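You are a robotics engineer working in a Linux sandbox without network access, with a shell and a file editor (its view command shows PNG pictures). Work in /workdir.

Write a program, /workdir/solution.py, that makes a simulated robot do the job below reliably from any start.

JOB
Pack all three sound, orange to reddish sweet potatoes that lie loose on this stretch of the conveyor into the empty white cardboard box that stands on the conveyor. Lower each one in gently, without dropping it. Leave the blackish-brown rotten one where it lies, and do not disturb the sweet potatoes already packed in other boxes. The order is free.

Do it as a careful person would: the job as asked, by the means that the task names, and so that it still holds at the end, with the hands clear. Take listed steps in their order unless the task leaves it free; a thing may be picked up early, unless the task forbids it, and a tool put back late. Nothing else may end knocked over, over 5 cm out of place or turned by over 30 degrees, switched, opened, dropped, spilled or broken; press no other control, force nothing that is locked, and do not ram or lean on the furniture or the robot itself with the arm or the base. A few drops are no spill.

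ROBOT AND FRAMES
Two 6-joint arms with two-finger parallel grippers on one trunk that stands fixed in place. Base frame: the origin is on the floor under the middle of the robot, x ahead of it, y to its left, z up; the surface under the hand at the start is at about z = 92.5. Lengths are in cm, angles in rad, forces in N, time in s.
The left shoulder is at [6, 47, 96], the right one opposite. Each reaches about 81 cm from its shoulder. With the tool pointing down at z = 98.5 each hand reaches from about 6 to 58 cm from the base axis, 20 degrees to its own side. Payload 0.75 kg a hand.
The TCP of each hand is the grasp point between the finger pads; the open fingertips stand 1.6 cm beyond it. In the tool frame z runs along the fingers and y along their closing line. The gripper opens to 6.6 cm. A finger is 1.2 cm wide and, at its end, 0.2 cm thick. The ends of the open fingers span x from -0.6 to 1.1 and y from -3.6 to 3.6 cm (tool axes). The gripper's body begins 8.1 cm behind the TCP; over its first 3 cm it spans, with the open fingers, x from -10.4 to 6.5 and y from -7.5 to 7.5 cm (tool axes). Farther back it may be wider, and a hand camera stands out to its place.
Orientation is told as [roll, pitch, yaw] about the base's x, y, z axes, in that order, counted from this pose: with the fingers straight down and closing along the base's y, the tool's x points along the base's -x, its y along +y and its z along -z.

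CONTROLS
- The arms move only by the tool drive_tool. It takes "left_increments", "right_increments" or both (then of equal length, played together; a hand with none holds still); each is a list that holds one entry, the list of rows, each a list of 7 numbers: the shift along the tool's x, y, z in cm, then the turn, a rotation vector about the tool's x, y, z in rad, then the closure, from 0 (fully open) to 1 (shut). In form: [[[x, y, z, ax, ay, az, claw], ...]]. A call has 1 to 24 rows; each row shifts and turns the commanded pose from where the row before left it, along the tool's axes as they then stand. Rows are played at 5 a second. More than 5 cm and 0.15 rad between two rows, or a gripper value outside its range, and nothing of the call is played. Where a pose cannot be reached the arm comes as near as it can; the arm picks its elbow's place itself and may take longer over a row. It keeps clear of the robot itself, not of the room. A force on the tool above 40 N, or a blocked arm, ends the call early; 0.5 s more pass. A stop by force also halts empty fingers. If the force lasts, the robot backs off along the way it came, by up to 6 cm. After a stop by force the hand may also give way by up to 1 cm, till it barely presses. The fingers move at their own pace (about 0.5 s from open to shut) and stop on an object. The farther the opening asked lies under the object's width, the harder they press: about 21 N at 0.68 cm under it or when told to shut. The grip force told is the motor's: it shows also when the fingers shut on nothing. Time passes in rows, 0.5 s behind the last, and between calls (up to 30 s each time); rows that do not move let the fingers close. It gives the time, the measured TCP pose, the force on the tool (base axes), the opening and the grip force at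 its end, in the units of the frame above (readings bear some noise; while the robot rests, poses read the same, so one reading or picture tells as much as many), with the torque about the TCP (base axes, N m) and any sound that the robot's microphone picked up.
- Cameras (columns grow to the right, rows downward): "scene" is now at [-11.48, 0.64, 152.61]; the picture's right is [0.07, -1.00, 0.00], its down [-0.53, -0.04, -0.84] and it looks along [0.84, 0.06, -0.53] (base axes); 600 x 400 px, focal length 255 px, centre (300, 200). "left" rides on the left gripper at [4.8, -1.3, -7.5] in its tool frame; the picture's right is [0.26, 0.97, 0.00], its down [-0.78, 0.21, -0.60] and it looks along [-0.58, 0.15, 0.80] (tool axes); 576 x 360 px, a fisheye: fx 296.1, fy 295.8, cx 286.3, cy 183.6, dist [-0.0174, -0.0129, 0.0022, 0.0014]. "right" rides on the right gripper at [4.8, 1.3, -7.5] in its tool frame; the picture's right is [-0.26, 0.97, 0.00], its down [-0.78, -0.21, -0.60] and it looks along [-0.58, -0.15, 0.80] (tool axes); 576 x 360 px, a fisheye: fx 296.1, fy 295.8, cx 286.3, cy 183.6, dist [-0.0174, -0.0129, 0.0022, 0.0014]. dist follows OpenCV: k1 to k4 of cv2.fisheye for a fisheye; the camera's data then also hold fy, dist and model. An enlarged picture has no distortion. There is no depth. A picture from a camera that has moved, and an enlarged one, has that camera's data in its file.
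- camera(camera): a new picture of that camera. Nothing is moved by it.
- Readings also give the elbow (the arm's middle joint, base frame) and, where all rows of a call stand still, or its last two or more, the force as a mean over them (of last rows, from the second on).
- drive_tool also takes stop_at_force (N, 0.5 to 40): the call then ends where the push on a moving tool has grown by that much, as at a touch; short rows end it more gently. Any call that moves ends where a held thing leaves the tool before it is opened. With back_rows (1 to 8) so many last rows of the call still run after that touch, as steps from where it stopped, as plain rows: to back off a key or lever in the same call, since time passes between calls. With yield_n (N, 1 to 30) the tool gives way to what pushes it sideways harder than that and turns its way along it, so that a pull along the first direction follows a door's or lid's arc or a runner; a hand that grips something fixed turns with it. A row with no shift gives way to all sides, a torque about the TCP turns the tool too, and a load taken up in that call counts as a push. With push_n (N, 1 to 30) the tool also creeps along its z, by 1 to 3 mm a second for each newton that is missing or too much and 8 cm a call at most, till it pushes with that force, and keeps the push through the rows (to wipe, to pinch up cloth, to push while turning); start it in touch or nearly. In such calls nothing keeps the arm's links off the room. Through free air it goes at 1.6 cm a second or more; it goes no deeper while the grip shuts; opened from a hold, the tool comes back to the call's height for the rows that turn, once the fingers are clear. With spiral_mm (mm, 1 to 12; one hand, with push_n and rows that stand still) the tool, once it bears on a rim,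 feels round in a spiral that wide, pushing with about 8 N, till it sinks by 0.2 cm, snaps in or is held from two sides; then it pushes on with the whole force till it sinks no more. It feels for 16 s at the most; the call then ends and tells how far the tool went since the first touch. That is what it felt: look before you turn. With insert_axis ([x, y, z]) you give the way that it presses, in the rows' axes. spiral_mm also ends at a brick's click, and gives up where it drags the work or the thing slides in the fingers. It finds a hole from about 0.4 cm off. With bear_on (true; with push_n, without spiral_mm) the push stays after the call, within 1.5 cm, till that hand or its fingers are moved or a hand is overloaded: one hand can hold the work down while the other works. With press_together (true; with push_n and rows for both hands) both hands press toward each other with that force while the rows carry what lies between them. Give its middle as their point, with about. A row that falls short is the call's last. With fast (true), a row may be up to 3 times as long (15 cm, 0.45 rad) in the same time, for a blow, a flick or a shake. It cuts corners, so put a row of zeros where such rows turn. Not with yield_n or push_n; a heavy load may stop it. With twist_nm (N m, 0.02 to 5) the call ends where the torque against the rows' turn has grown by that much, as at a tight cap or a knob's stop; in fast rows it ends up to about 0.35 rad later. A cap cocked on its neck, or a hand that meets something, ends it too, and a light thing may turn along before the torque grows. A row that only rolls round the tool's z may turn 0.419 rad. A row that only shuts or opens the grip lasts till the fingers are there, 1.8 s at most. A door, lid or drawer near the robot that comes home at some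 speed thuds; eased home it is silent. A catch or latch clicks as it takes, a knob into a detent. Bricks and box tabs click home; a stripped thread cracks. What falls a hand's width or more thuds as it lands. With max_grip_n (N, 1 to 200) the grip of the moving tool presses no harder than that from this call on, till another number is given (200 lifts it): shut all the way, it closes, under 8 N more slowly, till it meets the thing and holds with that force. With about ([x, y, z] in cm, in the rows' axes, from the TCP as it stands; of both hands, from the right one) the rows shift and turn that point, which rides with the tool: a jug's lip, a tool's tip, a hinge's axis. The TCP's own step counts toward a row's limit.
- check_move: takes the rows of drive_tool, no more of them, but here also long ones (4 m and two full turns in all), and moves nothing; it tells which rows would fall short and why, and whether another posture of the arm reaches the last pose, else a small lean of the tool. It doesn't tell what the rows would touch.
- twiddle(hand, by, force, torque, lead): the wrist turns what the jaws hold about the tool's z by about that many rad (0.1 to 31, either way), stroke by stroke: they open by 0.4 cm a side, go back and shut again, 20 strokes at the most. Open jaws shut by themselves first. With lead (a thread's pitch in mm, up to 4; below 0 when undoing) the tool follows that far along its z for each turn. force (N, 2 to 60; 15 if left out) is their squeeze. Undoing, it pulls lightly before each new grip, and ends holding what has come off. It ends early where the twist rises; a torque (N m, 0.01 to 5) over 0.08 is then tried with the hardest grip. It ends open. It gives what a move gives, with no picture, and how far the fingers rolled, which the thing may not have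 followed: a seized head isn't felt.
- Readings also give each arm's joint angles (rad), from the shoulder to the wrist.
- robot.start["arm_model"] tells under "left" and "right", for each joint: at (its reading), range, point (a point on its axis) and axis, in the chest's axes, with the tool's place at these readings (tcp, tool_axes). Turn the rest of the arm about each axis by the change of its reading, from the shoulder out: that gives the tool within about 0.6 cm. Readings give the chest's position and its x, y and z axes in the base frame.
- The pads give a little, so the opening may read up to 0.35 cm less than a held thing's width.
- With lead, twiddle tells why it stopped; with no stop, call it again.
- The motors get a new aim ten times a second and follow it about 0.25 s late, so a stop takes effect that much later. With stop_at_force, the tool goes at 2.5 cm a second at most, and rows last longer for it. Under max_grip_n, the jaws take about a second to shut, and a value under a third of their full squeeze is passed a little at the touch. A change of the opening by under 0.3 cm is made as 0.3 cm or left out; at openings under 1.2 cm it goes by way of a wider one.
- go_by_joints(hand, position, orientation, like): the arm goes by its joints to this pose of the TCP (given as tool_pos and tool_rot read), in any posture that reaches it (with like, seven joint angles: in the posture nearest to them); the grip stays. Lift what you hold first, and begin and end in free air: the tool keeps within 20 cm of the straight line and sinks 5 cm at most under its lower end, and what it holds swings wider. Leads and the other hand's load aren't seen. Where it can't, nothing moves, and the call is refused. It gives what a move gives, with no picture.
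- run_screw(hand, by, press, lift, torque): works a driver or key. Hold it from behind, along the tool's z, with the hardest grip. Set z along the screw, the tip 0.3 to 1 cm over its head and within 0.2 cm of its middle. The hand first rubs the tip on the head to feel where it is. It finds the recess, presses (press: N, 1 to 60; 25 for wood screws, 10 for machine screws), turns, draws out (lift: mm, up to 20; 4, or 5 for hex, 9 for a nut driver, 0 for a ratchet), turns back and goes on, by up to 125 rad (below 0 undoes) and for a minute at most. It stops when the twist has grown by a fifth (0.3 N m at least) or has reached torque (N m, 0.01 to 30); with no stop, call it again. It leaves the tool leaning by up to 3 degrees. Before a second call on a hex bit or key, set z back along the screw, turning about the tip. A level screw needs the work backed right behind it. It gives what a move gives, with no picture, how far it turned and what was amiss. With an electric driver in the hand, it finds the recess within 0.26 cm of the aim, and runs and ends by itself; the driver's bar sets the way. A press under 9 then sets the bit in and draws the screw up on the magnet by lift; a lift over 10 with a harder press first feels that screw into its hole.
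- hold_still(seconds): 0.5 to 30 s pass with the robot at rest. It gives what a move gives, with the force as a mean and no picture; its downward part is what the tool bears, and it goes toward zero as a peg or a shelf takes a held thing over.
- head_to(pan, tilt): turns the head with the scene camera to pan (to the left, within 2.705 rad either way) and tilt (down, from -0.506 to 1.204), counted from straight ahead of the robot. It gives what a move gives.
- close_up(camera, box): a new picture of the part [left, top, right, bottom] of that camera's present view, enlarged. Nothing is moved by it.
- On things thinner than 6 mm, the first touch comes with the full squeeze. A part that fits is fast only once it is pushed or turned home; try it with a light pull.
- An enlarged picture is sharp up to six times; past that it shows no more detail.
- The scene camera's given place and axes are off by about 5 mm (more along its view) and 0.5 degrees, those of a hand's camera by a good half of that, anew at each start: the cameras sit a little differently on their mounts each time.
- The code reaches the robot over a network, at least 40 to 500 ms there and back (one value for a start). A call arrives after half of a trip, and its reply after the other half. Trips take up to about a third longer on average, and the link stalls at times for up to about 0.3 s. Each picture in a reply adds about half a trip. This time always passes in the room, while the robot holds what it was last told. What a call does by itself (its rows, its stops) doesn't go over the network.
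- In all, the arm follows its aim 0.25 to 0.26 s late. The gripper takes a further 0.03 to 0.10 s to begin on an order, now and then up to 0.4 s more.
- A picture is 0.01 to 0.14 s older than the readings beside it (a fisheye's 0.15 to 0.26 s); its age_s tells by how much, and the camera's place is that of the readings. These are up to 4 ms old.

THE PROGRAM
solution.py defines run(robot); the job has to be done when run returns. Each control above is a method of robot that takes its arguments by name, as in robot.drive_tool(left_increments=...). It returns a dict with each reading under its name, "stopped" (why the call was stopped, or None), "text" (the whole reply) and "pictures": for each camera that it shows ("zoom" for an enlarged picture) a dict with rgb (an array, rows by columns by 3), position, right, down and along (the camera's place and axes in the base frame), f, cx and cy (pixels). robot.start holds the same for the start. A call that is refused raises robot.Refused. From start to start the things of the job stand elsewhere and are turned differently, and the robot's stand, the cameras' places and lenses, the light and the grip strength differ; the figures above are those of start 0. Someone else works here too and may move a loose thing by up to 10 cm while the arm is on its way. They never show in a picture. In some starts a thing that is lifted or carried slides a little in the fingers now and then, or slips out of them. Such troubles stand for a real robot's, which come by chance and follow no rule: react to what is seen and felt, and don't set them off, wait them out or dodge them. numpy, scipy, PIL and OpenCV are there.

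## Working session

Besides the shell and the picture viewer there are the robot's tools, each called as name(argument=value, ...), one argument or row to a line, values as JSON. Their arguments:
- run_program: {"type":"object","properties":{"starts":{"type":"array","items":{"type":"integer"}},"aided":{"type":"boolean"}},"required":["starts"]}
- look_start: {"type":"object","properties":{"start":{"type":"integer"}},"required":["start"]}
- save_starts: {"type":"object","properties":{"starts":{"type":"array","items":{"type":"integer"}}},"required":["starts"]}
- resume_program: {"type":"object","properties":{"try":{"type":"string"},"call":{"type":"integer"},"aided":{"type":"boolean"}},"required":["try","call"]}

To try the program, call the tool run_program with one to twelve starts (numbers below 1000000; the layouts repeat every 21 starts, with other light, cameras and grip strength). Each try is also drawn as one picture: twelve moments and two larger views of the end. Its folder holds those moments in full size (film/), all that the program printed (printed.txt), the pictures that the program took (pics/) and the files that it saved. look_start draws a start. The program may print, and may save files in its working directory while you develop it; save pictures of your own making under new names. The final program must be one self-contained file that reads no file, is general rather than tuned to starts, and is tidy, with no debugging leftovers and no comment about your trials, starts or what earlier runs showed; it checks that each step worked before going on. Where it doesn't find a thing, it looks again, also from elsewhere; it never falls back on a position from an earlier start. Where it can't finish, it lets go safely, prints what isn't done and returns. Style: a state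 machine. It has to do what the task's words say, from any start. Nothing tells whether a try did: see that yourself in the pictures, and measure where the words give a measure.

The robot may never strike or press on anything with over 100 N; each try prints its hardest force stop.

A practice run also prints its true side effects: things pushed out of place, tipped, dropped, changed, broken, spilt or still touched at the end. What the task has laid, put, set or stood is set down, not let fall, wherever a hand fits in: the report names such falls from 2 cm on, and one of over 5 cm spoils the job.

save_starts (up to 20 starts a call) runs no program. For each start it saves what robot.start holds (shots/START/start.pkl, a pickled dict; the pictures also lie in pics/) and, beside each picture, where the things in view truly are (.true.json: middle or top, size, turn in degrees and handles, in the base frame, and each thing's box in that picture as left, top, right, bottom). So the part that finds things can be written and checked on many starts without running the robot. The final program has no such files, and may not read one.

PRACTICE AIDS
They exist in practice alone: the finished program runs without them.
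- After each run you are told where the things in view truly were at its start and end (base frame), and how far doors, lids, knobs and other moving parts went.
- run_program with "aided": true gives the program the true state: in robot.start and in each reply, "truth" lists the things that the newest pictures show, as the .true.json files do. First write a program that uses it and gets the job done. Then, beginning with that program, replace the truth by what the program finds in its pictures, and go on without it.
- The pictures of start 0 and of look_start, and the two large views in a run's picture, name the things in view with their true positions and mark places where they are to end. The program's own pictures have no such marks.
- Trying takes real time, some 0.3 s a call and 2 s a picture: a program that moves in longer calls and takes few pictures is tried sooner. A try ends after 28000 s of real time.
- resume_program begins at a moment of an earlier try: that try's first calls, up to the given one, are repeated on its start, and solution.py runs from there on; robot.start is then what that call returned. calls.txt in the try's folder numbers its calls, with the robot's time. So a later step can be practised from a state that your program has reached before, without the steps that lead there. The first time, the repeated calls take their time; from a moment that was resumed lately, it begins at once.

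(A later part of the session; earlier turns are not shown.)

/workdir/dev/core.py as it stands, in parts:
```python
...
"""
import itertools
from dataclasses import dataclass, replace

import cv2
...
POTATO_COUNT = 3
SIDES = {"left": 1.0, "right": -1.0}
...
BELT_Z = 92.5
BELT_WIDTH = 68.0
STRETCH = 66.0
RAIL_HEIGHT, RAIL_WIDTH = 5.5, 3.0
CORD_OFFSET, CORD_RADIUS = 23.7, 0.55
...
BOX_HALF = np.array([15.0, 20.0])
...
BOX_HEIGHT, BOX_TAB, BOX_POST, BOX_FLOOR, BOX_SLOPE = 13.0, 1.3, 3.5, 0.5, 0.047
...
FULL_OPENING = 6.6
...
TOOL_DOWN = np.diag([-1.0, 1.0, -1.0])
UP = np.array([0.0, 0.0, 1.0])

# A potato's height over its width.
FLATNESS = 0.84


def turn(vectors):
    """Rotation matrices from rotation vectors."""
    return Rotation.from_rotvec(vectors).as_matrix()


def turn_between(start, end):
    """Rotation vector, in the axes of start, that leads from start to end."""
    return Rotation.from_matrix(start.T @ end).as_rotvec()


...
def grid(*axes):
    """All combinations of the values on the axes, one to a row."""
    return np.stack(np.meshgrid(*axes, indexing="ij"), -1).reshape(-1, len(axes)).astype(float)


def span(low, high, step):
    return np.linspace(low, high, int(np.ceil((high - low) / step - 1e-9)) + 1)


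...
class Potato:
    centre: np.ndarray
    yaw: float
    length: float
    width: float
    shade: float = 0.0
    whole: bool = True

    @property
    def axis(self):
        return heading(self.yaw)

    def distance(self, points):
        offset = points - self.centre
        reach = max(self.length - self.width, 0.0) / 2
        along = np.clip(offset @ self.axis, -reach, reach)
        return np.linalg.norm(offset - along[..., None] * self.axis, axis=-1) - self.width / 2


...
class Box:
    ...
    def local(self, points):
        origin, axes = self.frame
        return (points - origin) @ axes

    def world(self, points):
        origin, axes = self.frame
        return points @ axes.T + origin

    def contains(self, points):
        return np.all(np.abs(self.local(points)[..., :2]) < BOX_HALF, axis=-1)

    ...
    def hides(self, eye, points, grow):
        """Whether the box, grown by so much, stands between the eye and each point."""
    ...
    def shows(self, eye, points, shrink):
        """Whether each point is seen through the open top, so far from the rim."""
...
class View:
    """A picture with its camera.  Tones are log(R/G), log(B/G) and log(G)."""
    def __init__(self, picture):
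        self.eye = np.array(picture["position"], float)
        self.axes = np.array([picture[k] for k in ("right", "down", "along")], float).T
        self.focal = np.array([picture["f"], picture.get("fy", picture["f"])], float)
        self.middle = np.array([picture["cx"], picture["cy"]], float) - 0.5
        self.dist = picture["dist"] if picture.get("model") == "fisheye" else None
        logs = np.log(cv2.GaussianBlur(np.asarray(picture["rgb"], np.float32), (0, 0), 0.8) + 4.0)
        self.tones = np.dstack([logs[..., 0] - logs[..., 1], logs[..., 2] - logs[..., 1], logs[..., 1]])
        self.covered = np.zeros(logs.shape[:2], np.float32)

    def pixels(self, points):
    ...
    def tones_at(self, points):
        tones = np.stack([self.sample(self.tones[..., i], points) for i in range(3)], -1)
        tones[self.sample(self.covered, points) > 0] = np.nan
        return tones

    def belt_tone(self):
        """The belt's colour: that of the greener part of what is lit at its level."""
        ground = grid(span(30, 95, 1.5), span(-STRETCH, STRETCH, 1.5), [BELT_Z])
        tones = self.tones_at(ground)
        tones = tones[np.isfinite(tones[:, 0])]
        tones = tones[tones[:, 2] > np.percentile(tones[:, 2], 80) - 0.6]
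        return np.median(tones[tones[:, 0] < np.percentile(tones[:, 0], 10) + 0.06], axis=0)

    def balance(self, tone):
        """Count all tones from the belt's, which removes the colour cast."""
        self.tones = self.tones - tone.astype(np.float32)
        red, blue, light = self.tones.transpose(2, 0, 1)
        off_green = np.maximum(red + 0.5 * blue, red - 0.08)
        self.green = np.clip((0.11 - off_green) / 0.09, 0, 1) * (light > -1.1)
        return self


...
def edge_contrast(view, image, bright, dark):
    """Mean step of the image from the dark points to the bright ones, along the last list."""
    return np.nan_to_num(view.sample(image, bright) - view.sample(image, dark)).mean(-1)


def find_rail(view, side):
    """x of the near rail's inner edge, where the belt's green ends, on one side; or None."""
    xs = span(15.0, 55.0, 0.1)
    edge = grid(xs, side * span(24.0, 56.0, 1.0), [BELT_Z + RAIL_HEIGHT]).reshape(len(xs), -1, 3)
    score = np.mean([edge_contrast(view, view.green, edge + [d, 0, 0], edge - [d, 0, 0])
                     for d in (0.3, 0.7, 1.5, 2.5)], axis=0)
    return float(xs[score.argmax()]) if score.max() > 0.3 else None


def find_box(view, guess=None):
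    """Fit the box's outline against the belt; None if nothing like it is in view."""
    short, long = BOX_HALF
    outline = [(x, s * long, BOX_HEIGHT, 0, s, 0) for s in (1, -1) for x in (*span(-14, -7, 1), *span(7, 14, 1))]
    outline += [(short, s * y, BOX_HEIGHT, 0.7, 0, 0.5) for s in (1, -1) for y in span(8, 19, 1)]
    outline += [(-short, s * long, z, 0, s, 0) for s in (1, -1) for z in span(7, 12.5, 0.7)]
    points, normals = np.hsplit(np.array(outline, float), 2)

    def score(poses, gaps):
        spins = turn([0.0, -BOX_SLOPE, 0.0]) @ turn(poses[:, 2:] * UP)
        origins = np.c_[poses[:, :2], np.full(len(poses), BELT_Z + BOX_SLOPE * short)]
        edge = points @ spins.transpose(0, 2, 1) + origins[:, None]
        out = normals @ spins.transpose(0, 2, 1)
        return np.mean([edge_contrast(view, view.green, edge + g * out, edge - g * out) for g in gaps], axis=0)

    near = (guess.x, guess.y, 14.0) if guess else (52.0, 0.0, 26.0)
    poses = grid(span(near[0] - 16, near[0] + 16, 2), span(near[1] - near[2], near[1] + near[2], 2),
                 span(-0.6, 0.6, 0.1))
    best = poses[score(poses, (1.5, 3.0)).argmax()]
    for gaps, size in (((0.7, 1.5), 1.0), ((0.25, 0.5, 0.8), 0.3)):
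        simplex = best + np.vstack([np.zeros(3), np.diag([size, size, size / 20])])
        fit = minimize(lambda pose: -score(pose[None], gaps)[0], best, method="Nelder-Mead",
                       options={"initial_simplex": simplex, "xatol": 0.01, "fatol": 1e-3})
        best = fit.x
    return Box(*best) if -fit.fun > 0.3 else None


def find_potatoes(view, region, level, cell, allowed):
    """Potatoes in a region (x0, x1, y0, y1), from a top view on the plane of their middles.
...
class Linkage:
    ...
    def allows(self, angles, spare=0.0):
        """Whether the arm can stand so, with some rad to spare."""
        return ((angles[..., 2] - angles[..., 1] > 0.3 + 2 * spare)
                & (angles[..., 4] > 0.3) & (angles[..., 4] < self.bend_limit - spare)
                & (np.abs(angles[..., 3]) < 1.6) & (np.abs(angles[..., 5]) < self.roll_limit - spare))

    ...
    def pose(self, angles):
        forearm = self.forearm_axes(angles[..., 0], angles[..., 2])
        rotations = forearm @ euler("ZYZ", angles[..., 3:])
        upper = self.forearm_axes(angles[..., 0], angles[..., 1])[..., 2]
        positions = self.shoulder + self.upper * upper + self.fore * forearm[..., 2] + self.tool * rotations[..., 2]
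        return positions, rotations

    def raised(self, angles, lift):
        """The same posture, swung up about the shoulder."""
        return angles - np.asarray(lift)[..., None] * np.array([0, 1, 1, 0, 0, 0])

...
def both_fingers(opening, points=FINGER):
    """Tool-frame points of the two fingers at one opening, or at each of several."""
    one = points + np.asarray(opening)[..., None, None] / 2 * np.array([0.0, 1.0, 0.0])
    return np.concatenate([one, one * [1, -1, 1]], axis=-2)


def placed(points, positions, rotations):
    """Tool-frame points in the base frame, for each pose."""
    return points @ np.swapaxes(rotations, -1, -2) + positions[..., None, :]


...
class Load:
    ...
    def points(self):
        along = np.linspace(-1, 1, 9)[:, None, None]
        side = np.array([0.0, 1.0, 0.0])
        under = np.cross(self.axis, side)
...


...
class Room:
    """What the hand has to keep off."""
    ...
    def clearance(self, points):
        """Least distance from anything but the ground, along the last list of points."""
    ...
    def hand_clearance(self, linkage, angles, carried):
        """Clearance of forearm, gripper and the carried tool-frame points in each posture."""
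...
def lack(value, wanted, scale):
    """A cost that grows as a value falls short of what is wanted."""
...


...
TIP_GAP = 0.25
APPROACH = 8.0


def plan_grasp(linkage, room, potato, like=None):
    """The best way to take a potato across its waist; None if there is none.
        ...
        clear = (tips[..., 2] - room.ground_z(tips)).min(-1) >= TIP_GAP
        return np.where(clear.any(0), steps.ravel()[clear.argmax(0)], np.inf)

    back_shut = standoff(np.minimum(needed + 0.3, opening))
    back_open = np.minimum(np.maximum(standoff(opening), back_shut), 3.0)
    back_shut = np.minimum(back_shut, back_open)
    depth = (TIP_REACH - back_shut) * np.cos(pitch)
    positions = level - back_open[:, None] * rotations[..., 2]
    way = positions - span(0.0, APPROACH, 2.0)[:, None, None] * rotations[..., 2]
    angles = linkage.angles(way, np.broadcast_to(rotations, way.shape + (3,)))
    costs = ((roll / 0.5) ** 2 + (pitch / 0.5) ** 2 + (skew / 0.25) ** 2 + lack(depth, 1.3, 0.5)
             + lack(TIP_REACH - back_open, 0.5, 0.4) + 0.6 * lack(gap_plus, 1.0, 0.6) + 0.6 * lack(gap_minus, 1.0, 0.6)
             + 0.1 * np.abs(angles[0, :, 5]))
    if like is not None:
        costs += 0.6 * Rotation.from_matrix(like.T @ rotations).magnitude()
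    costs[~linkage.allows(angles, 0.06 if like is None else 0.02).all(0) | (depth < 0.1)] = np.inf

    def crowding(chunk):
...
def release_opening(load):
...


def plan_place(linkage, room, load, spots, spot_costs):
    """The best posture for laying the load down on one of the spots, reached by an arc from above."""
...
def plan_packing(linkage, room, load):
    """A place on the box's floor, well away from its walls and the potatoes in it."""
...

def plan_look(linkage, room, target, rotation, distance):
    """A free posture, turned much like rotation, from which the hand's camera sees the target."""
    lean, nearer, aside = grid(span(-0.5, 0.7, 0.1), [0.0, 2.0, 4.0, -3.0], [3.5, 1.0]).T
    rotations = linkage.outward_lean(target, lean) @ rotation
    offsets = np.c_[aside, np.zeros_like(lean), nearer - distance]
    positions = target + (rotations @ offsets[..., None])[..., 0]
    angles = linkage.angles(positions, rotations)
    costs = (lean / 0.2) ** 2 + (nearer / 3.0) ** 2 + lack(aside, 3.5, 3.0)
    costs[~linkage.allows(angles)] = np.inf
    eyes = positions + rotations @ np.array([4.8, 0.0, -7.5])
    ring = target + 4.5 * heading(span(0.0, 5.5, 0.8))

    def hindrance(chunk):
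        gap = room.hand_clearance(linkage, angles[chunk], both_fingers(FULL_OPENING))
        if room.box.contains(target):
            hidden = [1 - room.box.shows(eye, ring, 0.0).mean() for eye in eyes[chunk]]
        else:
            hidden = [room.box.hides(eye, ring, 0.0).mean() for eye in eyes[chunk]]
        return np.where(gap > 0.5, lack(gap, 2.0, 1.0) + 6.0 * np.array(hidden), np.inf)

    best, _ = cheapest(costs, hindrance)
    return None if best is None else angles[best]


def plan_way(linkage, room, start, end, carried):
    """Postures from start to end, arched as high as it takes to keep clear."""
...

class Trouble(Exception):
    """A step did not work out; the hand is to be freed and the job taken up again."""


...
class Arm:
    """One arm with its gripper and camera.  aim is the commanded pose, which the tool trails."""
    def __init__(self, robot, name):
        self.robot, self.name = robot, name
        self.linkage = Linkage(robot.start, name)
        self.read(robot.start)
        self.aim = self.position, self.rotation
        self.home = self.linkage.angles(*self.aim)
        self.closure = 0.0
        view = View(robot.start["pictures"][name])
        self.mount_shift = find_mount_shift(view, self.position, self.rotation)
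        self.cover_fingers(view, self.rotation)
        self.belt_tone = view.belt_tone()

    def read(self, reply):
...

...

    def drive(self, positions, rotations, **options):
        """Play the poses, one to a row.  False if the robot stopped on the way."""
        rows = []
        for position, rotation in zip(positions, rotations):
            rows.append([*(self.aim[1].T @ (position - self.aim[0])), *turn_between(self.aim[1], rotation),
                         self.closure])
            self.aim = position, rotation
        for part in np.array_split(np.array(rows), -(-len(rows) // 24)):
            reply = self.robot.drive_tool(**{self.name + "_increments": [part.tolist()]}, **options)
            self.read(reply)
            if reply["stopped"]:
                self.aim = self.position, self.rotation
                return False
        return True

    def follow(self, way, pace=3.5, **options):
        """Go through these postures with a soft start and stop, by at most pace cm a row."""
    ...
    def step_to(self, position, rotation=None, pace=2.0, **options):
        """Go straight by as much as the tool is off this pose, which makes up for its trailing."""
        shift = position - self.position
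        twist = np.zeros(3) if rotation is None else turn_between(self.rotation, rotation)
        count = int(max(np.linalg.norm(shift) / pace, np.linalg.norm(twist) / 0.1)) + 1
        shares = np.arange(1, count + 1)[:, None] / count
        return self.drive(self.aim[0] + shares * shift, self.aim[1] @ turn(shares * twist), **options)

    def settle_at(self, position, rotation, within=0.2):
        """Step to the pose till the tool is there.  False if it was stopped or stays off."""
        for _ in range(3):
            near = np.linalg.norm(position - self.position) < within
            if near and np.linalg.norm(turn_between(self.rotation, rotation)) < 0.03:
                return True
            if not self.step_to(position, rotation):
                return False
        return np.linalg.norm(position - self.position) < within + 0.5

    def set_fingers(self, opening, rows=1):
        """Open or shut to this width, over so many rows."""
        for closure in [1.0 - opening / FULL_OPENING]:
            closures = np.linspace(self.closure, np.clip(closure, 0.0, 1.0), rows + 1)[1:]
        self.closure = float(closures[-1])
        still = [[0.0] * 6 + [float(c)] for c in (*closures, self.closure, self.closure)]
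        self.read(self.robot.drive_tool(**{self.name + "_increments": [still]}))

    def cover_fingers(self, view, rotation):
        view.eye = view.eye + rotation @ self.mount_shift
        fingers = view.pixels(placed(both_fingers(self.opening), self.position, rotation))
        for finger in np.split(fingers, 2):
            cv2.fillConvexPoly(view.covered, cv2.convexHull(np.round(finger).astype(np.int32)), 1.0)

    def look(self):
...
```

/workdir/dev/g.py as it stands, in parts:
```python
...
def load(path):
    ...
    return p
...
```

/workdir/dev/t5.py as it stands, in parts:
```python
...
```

View /workdir/pics/a.png

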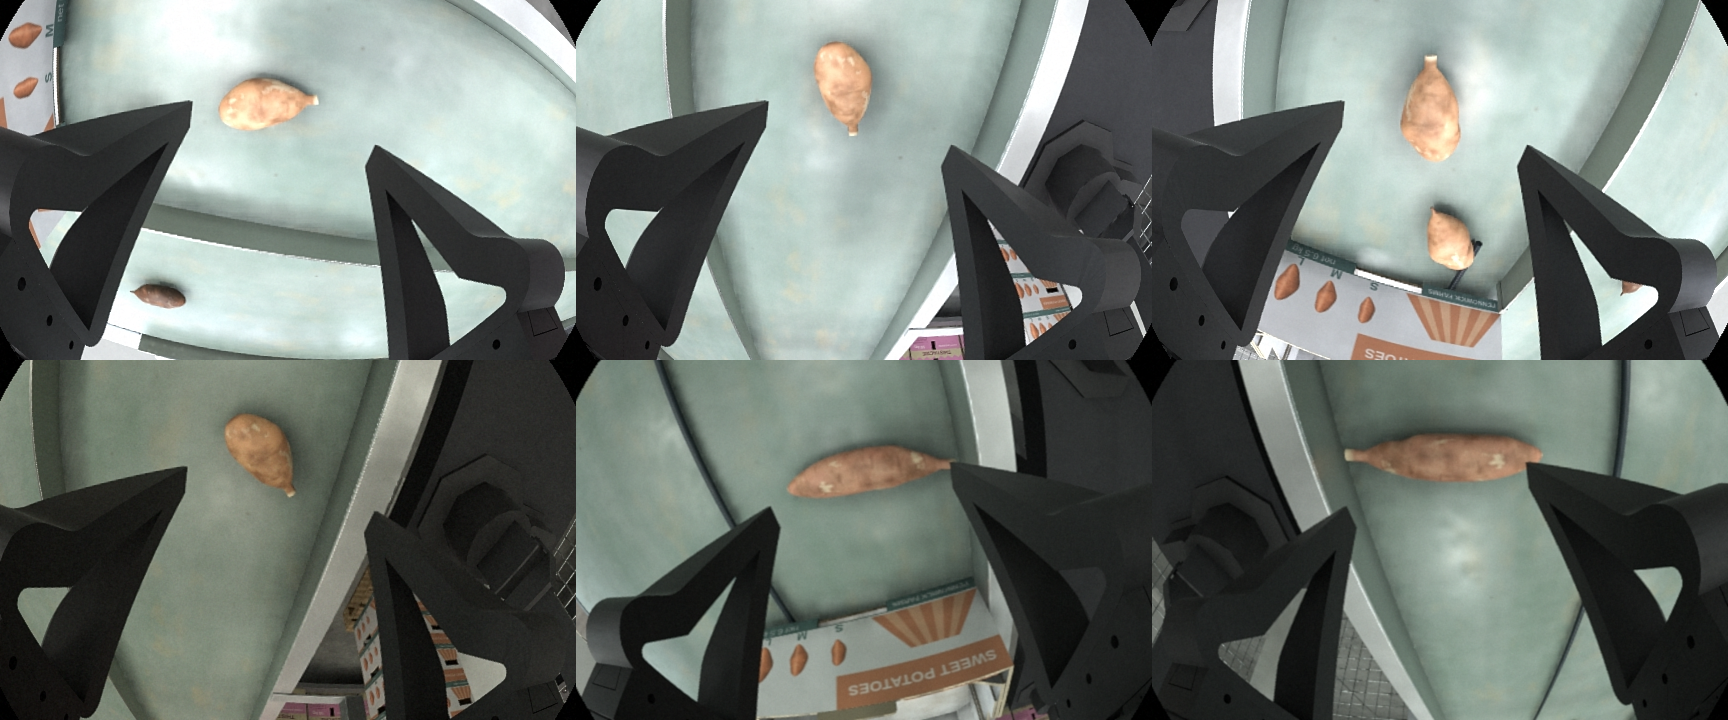

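View /workdir/pics/b.png

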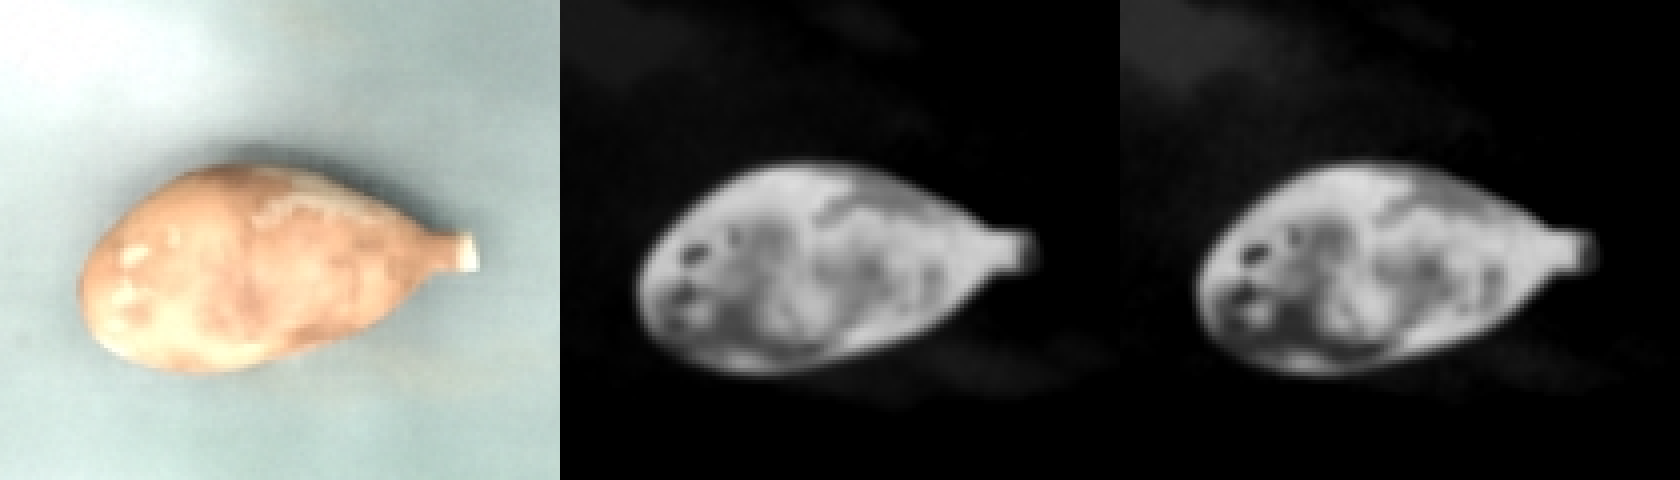

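```bash
cd /workdir/dev; python - <<'EOF'
import re
def sub(path, old, new, count=1):
    s=open(path).read()
    assert s.count(old)>=1, (path, old)
    open(path,'w').write(s.replace(old,new,count))

sub('p1_head.py','import itertools\nfrom dataclasses import dataclass, replace\n','import copy\nimport enum\nimport itertools\nfrom dataclasses import dataclass, replace\n')
sub('p1_head.py','''    def distance(self, points):
        offset''','''    @property
    def sound(self):
        return self.shade > ROTTEN_SHADE

    def distance(self, points):
        offset''')
sub('p1_head.py','''# A potato's height over its width.
FLATNESS = 0.84
''','''# A potato's height over its width, and the log of its red over the belt's green below which it is rotten.
FLATNESS = 0.84
ROTTEN_SHADE = -0.02
''')
sub('p2_vision.py','''        logs = np.log(cv2.GaussianBlur(np.asarray(picture["rgb"], np.float32), (0, 0), 0.8) + 4.0)
        self.tones = np.dstack([logs[..., 0] - logs[..., 1], logs[..., 2] - logs[..., 1], logs[..., 1]])
        self.covered = np.zeros(logs.shape[:2], np.float32)
''','''        rgb = cv2.GaussianBlur(np.asarray(picture["rgb"], np.float32), (0, 0), 0.8)
        red, green, blue = np.log(rgb + 4.0).transpose(2, 0, 1)
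        # Where red is clipped, it is taken to lie as far over green as green does over blue.
        red = np.where(rgb[..., 0] > 248, np.maximum(red, 2 * green - blue), red)
        self.tones = np.dstack([red - green, blue - green, green])
        self.covered = np.zeros_like(green)

    def tilted(self, spin, pivot):
        """The same picture, from a camera turned about the pivot."""
        view = copy.copy(self)
        view.eye, view.axes = pivot + spin @ (self.eye - pivot), spin @ self.axes
        return view
''')
sub('p2_vision.py','''        self.green = np.clip((0.11 - off_green) / 0.09, 0, 1) * (light > -1.1)
''','''        self.green = np.where(self.covered > 0, np.nan, np.clip((0.11 - off_green) / 0.09, 0, 1) * (light > -1.1))
''')
s=open('p2_vision.py').read()
a=s.index('def find_rail'); b=s.index('def find_box')
s=s[:a]+'''def find_rail(view, xs, ys):
    """Which of the xs is the near rail's inner edge, where the belt's green ends; or None."""
    edge = grid(xs, ys, [BELT_Z + RAIL_HEIGHT]).reshape(len(xs), -1, 3)
    score = np.mean([edge_contrast(view, view.green, edge + [d, 0, 0], edge - [d, 0, 0])
                     for d in (0.3, 0.7, 1.5, 2.5)], axis=0)
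    return float(xs[score.argmax()]) if score.max() > 0.3 else None


def find_cord(view, xs, ys):
    """Which of the xs is the dark cord that lies along the belt; or None."""
    line = grid(xs, ys, [BELT_Z + CORD_RADIUS]).reshape(len(xs), -1, 3)
    light = [view.tones_at(line + [d * CORD_RADIUS, 0, 0])[..., 2] for d in (-2.2, -0.5, 0.5, 2.2)]
    score = np.clip(np.nan_to_num(np.minimum(light[0] - light[1], light[3] - light[2])), -1, 1).mean(-1)
    return float(xs[score.argmax()]) if score.max() > 0.15 else None


'''+s[b:]
s+='''def fit_tilt(sightings, level):
    """The turn of a hand about its TCP, unknown to the motors, that makes its sightings of a potato agree.

    A sighting holds the TCP, the camera's place from it, the ray to the potato's middle,
    and a matrix that weighs a misfit on the ground.
    """
    tools, eyes, rays, weights = (np.array(part) for part in zip(*sightings))

    def misfit(unknown):
        spin = turn(unknown[:3])
        starts, ways = tools + eyes @ spin.T, rays @ spin.T
        hits = starts[:, :2] + ways[:, :2] * (level - starts[:, 2:]) / ways[:, 2:]
        return np.r_[(weights @ (hits - unknown[3:])[..., None]).ravel(), unknown[:3] / 0.05]

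    tilt = least_squares(misfit, np.r_[np.zeros(3), (tools + eyes + rays)[-1, :2]]).x[:3]
    return turn(tilt * min(1.0, 0.11 / (np.linalg.norm(tilt) + 1e-9)))


'''
open('p2_vision.py','w').write(s)

sub('p3_plan.py','''APPROACH = 8.0
''','''# The hand comes in a little from its camera's side, so that the potato stays in the picture.
BACKWARD = np.array([0.22, 0.0, -1.0])
APPROACH = 8.0
''')
sub('p3_plan.py','''    way = positions - span(0.0, APPROACH, 2.0)[:, None, None] * rotations[..., 2]
''','''    way = positions + span(0.0, APPROACH, 2.0)[:, None, None] * (rotations @ BACKWARD)
''')
sub('p3_plan.py','''def plan_look(''','''def plan_laying_aside(linkage, room, load, near):
    """A free place on the belt, close to a point."""
    spots = grid(room.rail + span(7.0, 17.0, 2.5), near[1] + span(-12.0, 12.0, 3.0), [BELT_Z + 2.0])
    gaps = np.array([room.clearance(spot[None]) for spot in spots])
    costs = lack(gaps, 8.0, 3.0) + np.linalg.norm(spots - near, axis=1) / 10
    return plan_place(linkage, room, load, spots, np.where(room.box.contains(spots), np.inf, costs))


def plan_exit(linkage, room, position, rotation, carried):
    """The freest short straight way up from a pose, for the tool as it is turned."""
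    slants = grid(span(-0.45, 0.45, 0.15), span(-0.45, 0.45, 0.15), [-1.0])
    ways = slants @ rotation.T
    ways /= np.linalg.norm(ways, axis=1, keepdims=True)
    line = position + span(0.0, APPROACH, 1.0)[:, None, None] * ways
    angles = linkage.angles(line, np.broadcast_to(rotation, line.shape + (3,)))
    gaps = room.hand_clearance(linkage, angles, carried)
    costs = lack(gaps, 1.5, 0.8).mean(0) + np.abs(slants[:, :2]).sum(1) + 2 * (1 - ways[:, 2])
    costs += 20.0 * (~linkage.allows(angles)).mean(0)
    return angles[:, costs.argmin()]


def plan_look(''')
sub('p3_plan.py','''[0.0, 2.0, 4.0, -3.0], [3.5, 1.0]).T''','''[0.0, 2.0, 4.0, -3.0], [1.0, 0.3]).T''')
sub('p3_plan.py','''    offsets = np.c_[aside, np.zeros_like(lean), nearer - distance]
''','''    offsets = (distance - nearer)[:, None] * BACKWARD * np.c_[aside, np.ones((len(aside), 2))]
''')
sub('p3_plan.py','lack(aside, 3.5, 3.0)','(1 - aside)')

sub('p4_arm.py','''        self.closure = 0.0
        view''','''        self.closure = 0.0
        self.tilt = np.eye(3)
        view''')
sub('p4_arm.py','''turn_between(self.rotation, rotation)
        count''','''turn_between(self.tilt @ self.rotation, rotation)
        count''')
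sub('p4_arm.py','''np.linalg.norm(turn_between(self.rotation, rotation)) < 0.03''','''np.linalg.norm(turn_between(self.tilt @ self.rotation, rotation)) < 0.03''')
sub('p4_arm.py','''        for closure in [1.0 - opening / FULL_OPENING]:
            closures = np.linspace(self.closure, np.clip(closure, 0.0, 1.0), rows + 1)[1:]
''','''        closures = np.linspace(self.closure, np.clip(1.0 - opening / FULL_OPENING, 0.0, 1.0), rows + 1)[1:]
''')
sub('p4_arm.py','''    def cover_fingers(self, view, rotation):
        view.eye = view.eye + rotation @ self.mount_shift
        fingers = view.pixels(placed(both_fingers(self.opening), self.position, rotation))
''','''    def feel_down(self, farthest):
        """Sink in small steps till the tool stalls.  False if it has not after so many cm."""
        lowest = self.position[2] - farthest
        stalls = 0
        while self.position[2] > lowest and self.aim[0][2] > lowest - 3.0:
            height = self.position[2]
            if not self.drive([self.aim[0] - FEEL_STEP * UP], [self.aim[1]]):
                return True
            stalls = stalls + 1 if height - self.position[2] < 0.4 * FEEL_STEP else 0
            if stalls == 2:
                return True
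        return False

    def cover_fingers(self, view):
        view.eye = view.eye + self.rotation @ self.mount_shift
        fingers = view.pixels(placed(both_fingers(self.opening), self.position, self.rotation))
''')
sub('p4_arm.py','self.cover_fingers(view, self.rotation)','self.cover_fingers(view)',5)
sub('p4_arm.py','''class Trouble''','''FEEL_STEP = 0.3


class Trouble''')
EOF
cat > p5_job.py <<'EOF'
# ---------------------------------------------------------------- the job


GAZES = ((0.0, 0.72), (0.3, 0.72), (-0.3, 0.72), (0.0, 0.5))
MOST_SETBACKS = 16


class State(enum.Enum):
    SURVEY = "survey"
    SEARCH = "search"
    CHOOSE = "choose"
    INSPECT = "inspect"
    APPROACH = "approach"
    GRASP = "grasp"
    LIFT = "lift"
    CARRY = "carry"
    LOWER = "lower"
    RELEASE = "release"
    COUNT = "count"
    RETIRE = "retire"
    RECOVER = "recover"
    GIVE_UP = "give_up"
    DONE = "done"


class Job:
    """The state machine.  Each state has a method of its name, which returns the next state."""

    def __init__(self, robot):
        self.robot = robot
        self.arms = {name: Arm(robot, name) for name in SIDES}
        self.arm = self.arms["left"]
        self.box, self.rails = None, {}
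        self.lying, self.packed = [], []
        self.target = self.plan = self.load = self.place = None
        self.sightings, self.failed_at, self.searched = [], [], 0
        self.laid_in = self.setbacks = self.carries = self.looks = 0

    def run(self):
        state = State.SURVEY
        while state is not State.DONE:
            try:
                state = getattr(self, state.value)()
            except (Trouble, self.robot.Refused) as trouble:
                print(f"{state.name}: {trouble}")
                if state is State.GIVE_UP:
                    return
                self.setbacks += 1
                state = State.RECOVER if self.setbacks < MOST_SETBACKS else State.GIVE_UP

    # ---- what is known

    def room(self, arm=None, but=None):
        """The room as an arm meets it, without the target or another named potato."""
        but = but or self.target
        others = [p for p in self.lying if but is None or np.linalg.norm(p.centre - but.centre) > 2.5]
        return Room(self.rails[(arm or self.arm).name], self.box, others + self.packed)

    @property
    def carried(self):
        fingers = both_fingers(self.arm.opening)
        return fingers if self.load is None else np.vstack([fingers, self.load.points])

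    @property
    def holding(self):
        return self.load is not None and self.arm.opening > 0.5 * self.load.width

    def scene(self):
        view = View(self.robot.camera(camera="scene")["pictures"]["scene"])
        return view.balance(view.belt_tone())

    def track_box(self, view):
        """Take the box's place from the scene view if it has been moved.  True if so."""
        box = find_box(view, self.box)
        if box is None or np.hypot(box.x - self.box.x, box.y - self.box.y) + 20 * abs(box.yaw - self.box.yaw) < 2.5:
            return False
        self.packed = [replace(p, centre=box.world(self.box.local(p.centre)), yaw=p.yaw + box.yaw - self.box.yaw)
                       for p in self.packed]
        self.box = box
        return True

    def on_belt(self, view, region, level, cell, rail):
        """The potatoes that a view shows outside the box."""
        def allowed(points):
            share = (BELT_Z + RAIL_HEIGHT - level) / (view.eye[2] - level)
            at_rail_top = points[..., 0] + share * (view.eye[0] - points[..., 0])
            return (points[..., 0] > rail - 1.5) & (at_rail_top > rail - 1.5) & ~self.box.hides(view.eye, points, 0.6)

        return find_potatoes(view, region, level, cell, allowed)

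    def target_in(self, view, reach):
        """The sound potato nearest to the target's last place, within reach."""
        x, y, _ = self.target.centre
        size = reach + 9.0
        level = BELT_Z + np.clip(FLATNESS * self.target.width / 2, 1.5, 2.0)
        found = self.on_belt(view, (x - size, x + size, y - size, y + size), level, 0.15, self.rails[self.arm.name])
        found = [p for p in found if p.sound and np.linalg.norm(p.centre - self.target.centre) < reach]
        if not found:
            raise Trouble("the potato is not where it was")
        return min(found, key=lambda p: np.linalg.norm(p.centre - self.target.centre))

    def sight(self):
        """Measure the target with the hand's camera.  False if it lies much otherwise than thought."""
        arm, known = self.arm, self.target
        raw = arm.look()
        view = raw.tilted(arm.tilt, arm.position)
        seen = self.target_in(view, 13.0)
        across = np.cross(UP, known.axis)
        shift = seen.centre - known.centre
        if self.sightings and (abs(shift @ across) > 1.5 or abs(shift @ known.axis) > 2.5
                               or abs(seen.axis @ across) > 0.3):
            self.target = seen
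            return False
        axes = np.array([seen.axis, np.cross(UP, seen.axis)])[:, :2]
        self.sightings.append((arm.position, raw.eye - arm.position, arm.tilt.T @ (seen.centre - view.eye),
                               axes / [[0.2 if seen.whole else 20.0], [0.08]]))
        if len(self.sightings) > 1:
            arm.tilt = fit_tilt(self.sightings, seen.centre[2])
            view = raw.tilted(arm.tilt, arm.position)
            seen = self.target_in(view, 4.0)
            if not seen.whole and known.whole:
                seen = replace(known, centre=known.centre + across * ((seen.centre - known.centre) @ across))
        self.target = seen
        self.track_rail(view)
        return True

    def track_rail(self, view):
        """Place the conveyor's parts as the hand's camera sees the one nearest to the target."""
        rail = self.rails[self.arm.name]
        xs, ys = rail + span(-4.0, 4.0, 0.1), self.target.centre[1] + span(-10.0, 10.0, 0.5)
        if self.target.centre[0] < rail + CORD_OFFSET / 2:
            found, offset = find_rail(view, xs, ys), 0.0
        else:
            found, offset = find_cord(view, xs + CORD_OFFSET, ys), CORD_OFFSET
        if found is not None:
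            self.rails[self.arm.name] = found - offset

    # ---- moves

    def go(self, way, pace=3.5):
        if not self.arm.follow(way, pace):
            raise Trouble("the arm was stopped on its way")
        if self.load is not None and not self.holding:
            raise Trouble("the potato has left the fingers")

    def travel(self, goal):
        way = None if goal is None else plan_way(self.arm.linkage, self.room(), self.arm.angles, goal, self.carried)
        if way is None:
            raise Trouble("there is no free way for the arm")
        self.go(way)

    def rise(self, pace=2.0):
        self.go(plan_exit(self.arm.linkage, self.room(), *self.arm.aim, self.carried), pace)

    def replan(self):
        """Plan the grasp for the target as it is now known, with the tool turned much as it is."""
        self.plan = plan_grasp(self.arm.linkage, self.room(), self.target, self.arm.tilt @ self.arm.rotation)
        if self.plan is None:
            raise Trouble("the fingers find no room round the potato")

    def before_grasp(self, back):
        return self.plan.position + back * (self.plan.rotation @ BACKWARD), self.plan.rotation

    # ---- states

    def survey(self):
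        """Find the box, the conveyor and the loose potatoes with the scene camera."""
        self.target = None
        for pan, tilt in GAZES:
            self.robot.head_to(pan=pan, tilt=tilt)
            view = self.scene()
            box = self.box or find_box(view)
            if box is not None:
                break
        else:
            raise Trouble("the box is not to be seen")
        if self.box is None:
            self.box = box
        else:
            self.track_box(view)
        for name, side in SIDES.items():
            rail = find_rail(view, span(15.0, 55.0, 0.1), self.box.y + side * span(24.0, 56.0, 1.0))
            self.rails[name] = rail or self.rails.get(name, self.box.x - BOX_HALF[0])
        rail = min(self.rails.values())
        self.lying = self.on_belt(view, (rail, rail + BELT_WIDTH, -STRETCH, STRETCH), BELT_Z + 1.8, 0.25, rail)
        loose = any(p.sound for p in self.lying)
        if len(self.packed) >= POTATO_COUNT and (self.laid_in >= POTATO_COUNT or not loose):
            print(f"All {POTATO_COUNT} sound sweet potatoes are in the box.")
            return State.DONE
        return State.CHOOSE if loose else State.SEARCH

    def search(self):
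        """Look over the belt with the hands' cameras, one spot a time."""
        spots = [(name, x, side * y) for name, side in SIDES.items()
                 for x, y in ((8.0, 30.0), (22.0, 30.0), (36.0, 16.0), (22.0, 50.0), (8.0, 50.0))]
        if self.searched >= len(spots):
            return State.GIVE_UP
        name, x, y = spots[self.searched]
        if self.arm.name != name:
            self.travel(self.arm.home)
            self.arm = self.arms[name]
        self.searched += 1
        arm, rail = self.arm, self.rails[name]
        spot = np.array([rail + x, self.box.y + y, BELT_Z + 1.8])
        goal = plan_look(arm.linkage, self.room(), spot, turn(-SIDES[name] * np.pi / 2 * UP) @ TOOL_DOWN, 24.0)
        if goal is None:
            return State.SEARCH
        self.travel(goal)
        region = (rail, rail + BELT_WIDTH, max(spot[1] - 30, -STRETCH), min(spot[1] + 30, STRETCH))
        found = [p for p in self.on_belt(arm.look(), region, spot[2], 0.25, rail) if p.sound]
        self.lying = [p for p in self.lying if not p.sound] + found
        return State.CHOOSE if found else State.SEARCH

    def choose(self):
        """Take long potatoes first, since they need the most room, and those that are easy to grasp."""
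        options = []
        for potato, arm in itertools.product([p for p in self.lying if p.sound], self.arms.values()):
            plan = plan_grasp(arm.linkage, self.room(arm, potato), potato)
            failures = sum(np.linalg.norm(potato.centre - spot) < 5.0 for spot in self.failed_at)
            if plan is not None:
                options.append((plan.cost + 10.0 * failures - 2.0 * max(potato.length, 9.0), potato, arm, plan))
        if not options:
            return State.SEARCH
        _, potato, arm, self.plan = min(options, key=lambda option: option[0])
        if arm is not self.arm and not self.arm.at_home:
            self.travel(self.arm.home)
        self.arm, self.target, self.looks = arm, potato, 0
        return State.INSPECT

    def inspect(self):
        """Look at the potato from above, till it is seen whole and about where the hand expects it."""
        arm, expected = self.arm, self.target
        self.looks += 1
        if self.looks > 5:
            raise Trouble("the potato could not be measured")
        arm.tilt, self.sightings = np.eye(3), []
        self.travel(plan_look(arm.linkage, self.room(), expected.centre, self.plan.rotation, 16.0))
        self.lying = self.room().potatoes[:len(self.room().potatoes) - len(self.packed)]
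        self.track_box(self.scene())
        self.sight()
        self.replan()
        turned = np.linalg.norm(turn_between(arm.rotation, self.plan.rotation))
        settled = self.target.whole and turned < 0.8 and np.linalg.norm(self.target.centre - expected.centre) < 4.0
        return State.APPROACH if settled or self.looks >= 3 else State.INSPECT

    def approach(self):
        """Come down in stages, each aimed by a new picture, till the fingers stand round the potato."""
        arm = self.arm
        self.travel(arm.linkage.angles(*self.before_grasp(APPROACH)))
        if not self.sight():
            return self.start_over()
        self.replan()
        if not (arm.step_to(*self.before_grasp(APPROACH - 1.0)) and arm.step_to(*self.before_grasp(4.2), pace=1.0)):
            raise Trouble("the hand met something over the potato")
        planned_for = self.target.centre
        if not self.sight():
            return self.start_over()
        self.plan.position = self.plan.position + (self.target.centre - planned_for) * [1, 1, 0]
        arm.set_fingers(self.plan.opening)
        for back in (3.0, 1.5, 0.0):
            arm.step_to(*self.before_grasp(back), pace=0.8)
        miss = arm.rotation.T @ (self.plan.position - arm.position)
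        if miss[2] > 1.0 or abs(miss[1]) > 1.0:
            raise Trouble("the fingers did not get down beside the potato")
        return State.GRASP

    def start_over(self):
        self.rise()
        self.replan()
        return State.INSPECT

    def grasp(self):
        arm, plan = self.arm, self.plan
        if plan.sink > 0.2:
            arm.set_fingers(min(self.target.width + 0.4, plan.opening), rows=2)
            arm.step_to(plan.position + plan.sink * plan.rotation[:, 2], pace=0.5)
        arm.set_fingers(0.0, rows=5)
        if not 0.6 * self.target.width < arm.opening < self.target.width + 1.2:
            raise Trouble("the fingers did not close on the potato's waist")
        self.load, self.carries, self.searched = plan.load, 0, 0
        return State.LIFT

    def lift(self):
        self.rise(pace=1.5)
        return State.CARRY

    def carry(self):
        """Bring the potato over its place in the box, or over the belt if it cannot be packed as it is held."""
        arm = self.arm
        self.carries += 1
        self.place = plan_packing(arm.linkage, self.room(), self.load) if self.carries <= 4 else None
        self.place = self.place or plan_laying_aside(arm.linkage, self.room(), self.load, self.target.centre)
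        if self.place is None:
            raise Trouble("there is no place to lay the potato down")
        self.travel(arm.linkage.raised(self.place.angles, self.place.lift))
        return State.CARRY if self.track_box(self.scene()) else State.LOWER

    def lower(self):
        """Go down to just over the ground, then feel for it."""
        arm, place = self.arm, self.place
        self.go(arm.linkage.raised(place.angles, place.lift * np.linspace(1.0, 0.04, 25)), pace=2.0)
        ground = arm.linkage.pose(place.angles)[0][2]
        if arm.position[2] > ground + 3.0:
            raise Trouble("the potato met something on its way down")
        if not arm.feel_down(arm.position[2] - ground + 2.0):
            raise Trouble("the potato found nothing to rest on")
        return State.RELEASE

    def release(self):
        arm, place = self.arm, self.place
        in_box = self.holding and bool(self.box.contains(arm.position))
        arm.set_fingers(release_opening(self.load), rows=3)
        self.load = self.target = None
        self.laid_in += in_box
        self.go(arm.linkage.raised(place.angles, place.lift * np.linspace(0.0, 1.0, 25)), pace=2.5)
        if not in_box:
            raise Trouble("the potato was not laid into the box")
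        return State.COUNT

    def count(self):
        """Look into the box from above and note the potatoes in it."""
        arm, box = self.arm, self.box
        side = SIDES[arm.name]
        arm.set_fingers(FULL_OPENING)
        spot = box.world(np.array([-2.0, side * 7.0, BOX_FLOOR + 1.8]))
        self.travel(plan_look(arm.linkage, self.room(), spot, turn(-side * np.pi / 2 * UP) @ TOOL_DOWN, 27.0))
        view = arm.look()
        self.packed = find_potatoes(view, (box.x - 25, box.x + 25, box.y - 25, box.y + 25), spot[2], 0.2,
                                    lambda points: box.shows(view.eye, points, 0.0))
        return State.RETIRE

    def retire(self):
        """Take the hand out of the scene camera's view."""
        self.travel(self.arm.home)
        return State.SURVEY

    def recover(self):
        """Get clear; go on with a potato that is still held, else count and look afresh."""
        arm = self.arm
        if self.holding:
            if arm.position[2] < BELT_Z + BOX_HEIGHT + 4.0:
                self.rise()
            return State.CARRY
        lost, self.load = self.load is not None, None
        if self.target is not None:
            self.failed_at.append(self.target.centre)
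        if self.box is None:
            return State.SURVEY
        if arm.closure > 0.5 and arm.opening > 0.5:
            arm.set_fingers(arm.opening + 1.0)
        if arm.position[2] < BELT_Z + BOX_HEIGHT + 4.0:
            self.rise()
        self.target = None
        if lost or len(self.packed) < self.laid_in:
            return State.COUNT
        arm.set_fingers(FULL_OPENING)
        return State.RETIRE

    def give_up(self):
        """Let go of what is held where it rests, clear the hand and tell what is left undone."""
        arm = self.arm
        print(f"Not done: {len(self.packed)} of {POTATO_COUNT} sound sweet potatoes were seen in the box.")
        if self.holding:
            arm.feel_down(arm.position[2] - BELT_Z)
            arm.set_fingers(release_opening(self.load), rows=3)
        self.load = self.target = None
        if not arm.at_home:
            self.rise()
            self.travel(arm.home)
        return State.DONE


def run(robot):
    Job(robot).run()
EOF
python - <<'EOF'
s=open('/workdir/dev/p4_arm.py').read()
s=s.replace('''    def drive(self''','''    @property
    def at_home(self):
        return np.linalg.norm(self.position - self.linkage.pose(self.home)[0]) < 3.0

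    def drive(self''',1)
open('/workdir/dev/p4_arm.py','w').write(s)
EOF
cat > dev_log.py <<'EOF'


# ================= development logging
import pickle as _pk, time as _tm
np.set_printoptions(precision=2,suppress=True,linewidth=220)
_f=open('trace.txt','w',buffering=1)
def _log(*a): print(*a,file=_f)
class _Proxy:
    def __init__(s,r): s._r=r; s.start=r.start; s.n=0; s.last=r.start; s.truth=r.start.get('truth'); s.tag=''; _pk.dump(r.start,open('log_000.pkl','wb'))
    def __getattr__(s,k):
        f=getattr(s._r,k)
        if k=='Refused': return f
        def g(**kw):
            out=f(**kw); s.n+=1
            if out.get('truth'): s.truth=out['truth']
            if 't' in out: s.last=out
            if out.get('pictures'):
                _pk.dump(dict(reply=out,last={a:b for a,b in s.last.items() if a!='pictures'},tag=s.tag),open(f'log_{s.n:03d}.pkl','wb'))
                _log(f'  #{s.n} camera',kw.get('camera'),*[f"|{t['name'][:3]} {t['centre']} y{t['yaw']} t{t['tilt']}" for t in out.get('truth') or []])
            if k=='drive_tool':
                h='left' if 'left_increments' in kw else 'right'
                extra=[l for l in out['text'].split('\n') if any(w in l.lower() for w in ('sound','heard','short','thud'))]
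                _log(f"  #{s.n} t{out['t']} {h[0]} {len(kw[h+'_increments'][0])}r p{out[h+'_tool_pos']} aim{JOB.arms[h].aim[0]} F{out[h+'_wrist_force']} w{out[h+'_width']} g{out[h+'_gripper_force']}",out['stopped'] or '',*extra)
            return out
        return g
def _pot(p): return 'None' if p is None else f'{p.centre} y{np.degrees(p.yaw):.0f} {p.length:.1f}x{p.width:.1f} s{p.shade:.2f}{"" if p.whole else "*"}'
def _wrap(name):
    f=getattr(Job,name)
    def g(self,*a,**k):
        if name in [s.value for s in State]: _log(name.upper()); self.robot.tag=name
        try: r=f(self,*a,**k)
        except Trouble as t: _log('  TROUBLE',name,t); raise
        if name=='survey': _log('  box',np.array([self.box.x,self.box.y,np.degrees(self.box.yaw)]),self.rails,*['\n    '+_pot(p) for p in self.lying])
        if name=='sight': _log('  sight',r,_pot(self.target),'tilt',np.degrees(Rotation.from_matrix(self.arm.tilt).as_rotvec()),f'rail {self.rails[self.arm.name]:.1f}')
        if name=='replan': g_=self.plan; _log(f'  plan {g_.position} z{g_.rotation[:,2]} y{g_.rotation[:,1]} o{g_.opening:.1f} d{g_.depth:.1f} s{g_.sink:.1f} c{g_.cost:.1f}')
        if name=='carry': p,R=self.arm.linkage.pose(self.place.angles); _log(f'  place {p} z{R[:,2]} c{self.place.cost:.1f}')
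        if name=='count': _log('  packed',*['\n    '+_pot(p) for p in self.packed])
        if name=='track_box' and r: _log('  BOX MOVED',self.box)
        if name in('lift','lower') and self.robot.truth: self.robot.camera(camera=self.arm.name)
        return r
    setattr(Job,name,g)
for _n in [s.value for s in State if s is not State.DONE]+['sight','replan','track_box']: _wrap(_n)
def run(robot):
    global JOB
    JOB=Job(_Proxy(robot)); JOB.run()
EOF
cat > build.sh <<'EOF'
#!/bin/bash
cd /workdir/dev
cat p1_head.py p2_vision.py p3_plan.py p4_arm.py p5_job.py > core.py
if [ "$1" = final ]; then cp core.py ../solution.py; else cat core.py dev_log.py > ../solution.py; fi
python -c "import core"
EOF
chmod +x build.sh; ./build.sh; tail -c 300 p2_vision.py | cat -A | tail -5; python t3.py | awk '{print}' | cut -c1-150 | sort -t c -k2 -n -r | head -8; python t5.py | head -12
```

```text
$
    tilt = least_squares(misfit, np.r_[np.zeros(3), (tools + eyes + rays)[-1, :2]]).x[:3]$
    return turn(tilt * min(1.0, 0.11 / (np.linalg.norm(tilt) + 1e-9)))$
$
$
 2 [36.2 35.4] c6.4 pit-24 rol17 sk-0 o6.0 d0.5 s0.2 g0.2 | c0.2 [-4.9  8.8] lean6 tilt18 z115 0.8 0.1
 1 [ 54.2 -34.5] c1.8 pit-0 rol-13 sk0 o6.6 d0.7 s0.2 g2.0 | c0.1 [ 0.6 -8.9] lean6 tilt6 z119 0.2 0.2
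 9 [34.2 31.4] c1.3 pit-16 rol9 sk0 o6.6 d1.1 s0.1 g0.6 | c0.3 [-2.4 -4.2] lean6 tilt11 z117 0.2 0.2
 5 [40.  20.8] c1.2 pit24 rol-9 sk-0 o6.6 d1.0 s0.1 g0.9 | c2.7 [ 0.2 -1.1] lean34 tilt8 z116 0.2 0.5
 8 [37.9 37.5] c1.0 pit8 rol-13 sk0 o6.6 d1.0 s0.2 g0.7 | c0.0 [-3.6  8.8] lean0 tilt-8 z115 0.2 0.1
17 [38.2 36.3] c0.9 pit-0 rol13 sk-0 o6.6 d1.0 s0.2 g0.8 | c0.0 [-3.6  2.8] lean0 tilt0 z117 0.2 0.1
19 [38.8 26.5] c0.5 pit-16 rol4 sk-0 o6.6 d1.2 s0.1 g0.9 | c0.9 [5.7 6.1] lean23 tilt-5 z121 0.2 0.3
13 [ 37.7 -23.5] c0.5 pit0 rol9 sk-0 o6.6 d1.0 s0.2 g0.9 | c1.6 [ 4.4 -7.4] lean17 tilt5 z115 0.2 0.9
../runs/006_start6
l 0 0 16       err [ 0.82 -0.6 ] tool [-0.82 -0.6 ] ang 3.5 yaw 2.1 7.7x4.3 / [8.5, 4.6, 3.8] True sh0.25
l 0 0 9        err [ 0.55 -0.51] tool [-0.55 -0.51] ang 4.6 yaw 2.4 7.7x4.3 / [8.5, 4.6, 3.8] True sh0.29
l 0 0.3 14     err [ 0.9 -0.5] tool [-0.86 -0.49] ang 4.3 yaw 3.8 8.0x4.4 / [8.5, 4.6, 3.8] True sh0.24
l 1.5 0 16     err [ 0.65 -0.79] tool [ 0.74 -0.7 ] ang 3.6 yaw 2.4 7.6x4.4 / [8.5, 4.6, 3.8] True sh0.24
l 1.5 0 9      err [ 0.37 -0.7 ] tool [ 0.68 -0.42] ang 5.3 yaw 3.0 7.5x4.4 / [8.5, 4.6, 3.8] True sh0.22
l 2.6 0 14     err [ 0.62 -0.79] tool [0.94 0.35] ang 4.0 yaw 2.9 7.6x4.4 / [8.5, 4.6, 3.8] True sh0.28
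l 2.6 -0.3 14  err [ 0.58 -0.84] tool [0.92 0.42] ang 4.7 yaw 3.5 7.4x4.5 / [8.5, 4.6, 3.8] True sh0.30
l -1.5 0 14    err [ 0.77 -0.61] tool [-0.66  0.72] ang 4.2 yaw 1.9 7.6x4.3 / [8.5, 4.6, 3.8] True sh0.18
l -1.5 0.3 14  err [ 0.77 -0.69] tool [-0.73  0.69] ang 4.3 yaw 2.2 7.7x4.4 / [8.5, 4.6, 3.8] True sh0.21
l -2.6 0 14    err [ 0.72 -0.69] tool [0.26 0.96] ang 4.0 yaw 2.6 7.6x4.4 / [8.5, 4.6, 3.8] True sh0.28
l 0 0 16       err [ 0.71 -0.51] tool [-0.71 -0.51] ang 3.3 yaw 2.2 7.7x4.3 / [8.5, 4.6, 3.8] True sh0.27/workdir/dev/t3.py:27: RuntimeWarning: invalid value encountered in arccos
  print(o,f'| c{pl.cost:.1f} {box.local(pos)[:2]} lean{np.degrees(np.arccos(-R[2,2])):.0f} tilt{np.degrees(np.arcsin(ax[2])):.0f}',None if w is None else f'z{l.pose(w)[0][:,2].max():.0f}',f'{t1-t0:.1f} {t2-t1:.1f}')
```

run_program(
  starts=[0],
  aided=true,
)

```text
start 0: the program ran to its end; ended at 169 s after 103 calls; force stops 0; side effects: none; picture: runs/007_start0/film.png
truly, at the start (base frame, cm): sweet potato middle [42.1, -30.3, 94.1], turned 120.0 degrees; empty sweet potato box middle [48.2, 0.0, 100.3], turned 90.0 degrees; sweet potato middle [40.5, 39.4, 94.4], turned -62.0 degrees; sweet potato middle [52.8, 29.6, 94.4], turned 131.0 degrees; rotten sweet potato middle [83.2, 39.4, 94.1], turned -88.0 degrees
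truly, at the end (base frame, cm): sweet potato middle [45.3, -7.5, 95.1], turned -134.0 degrees; empty sweet potato box middle [48.2, 0.0, 100.3], turned 90.0 degrees; sweet potato middle [45.0, 8.6, 95.3], turned -46.0 degrees; sweet potato middle [53.8, 4.1, 95.8], turned -41.0 degrees; rotten sweet potato middle [83.2, 39.4, 94.1], turned -88.0 degrees
All 3 sound sweet potatoes are in the box.
```

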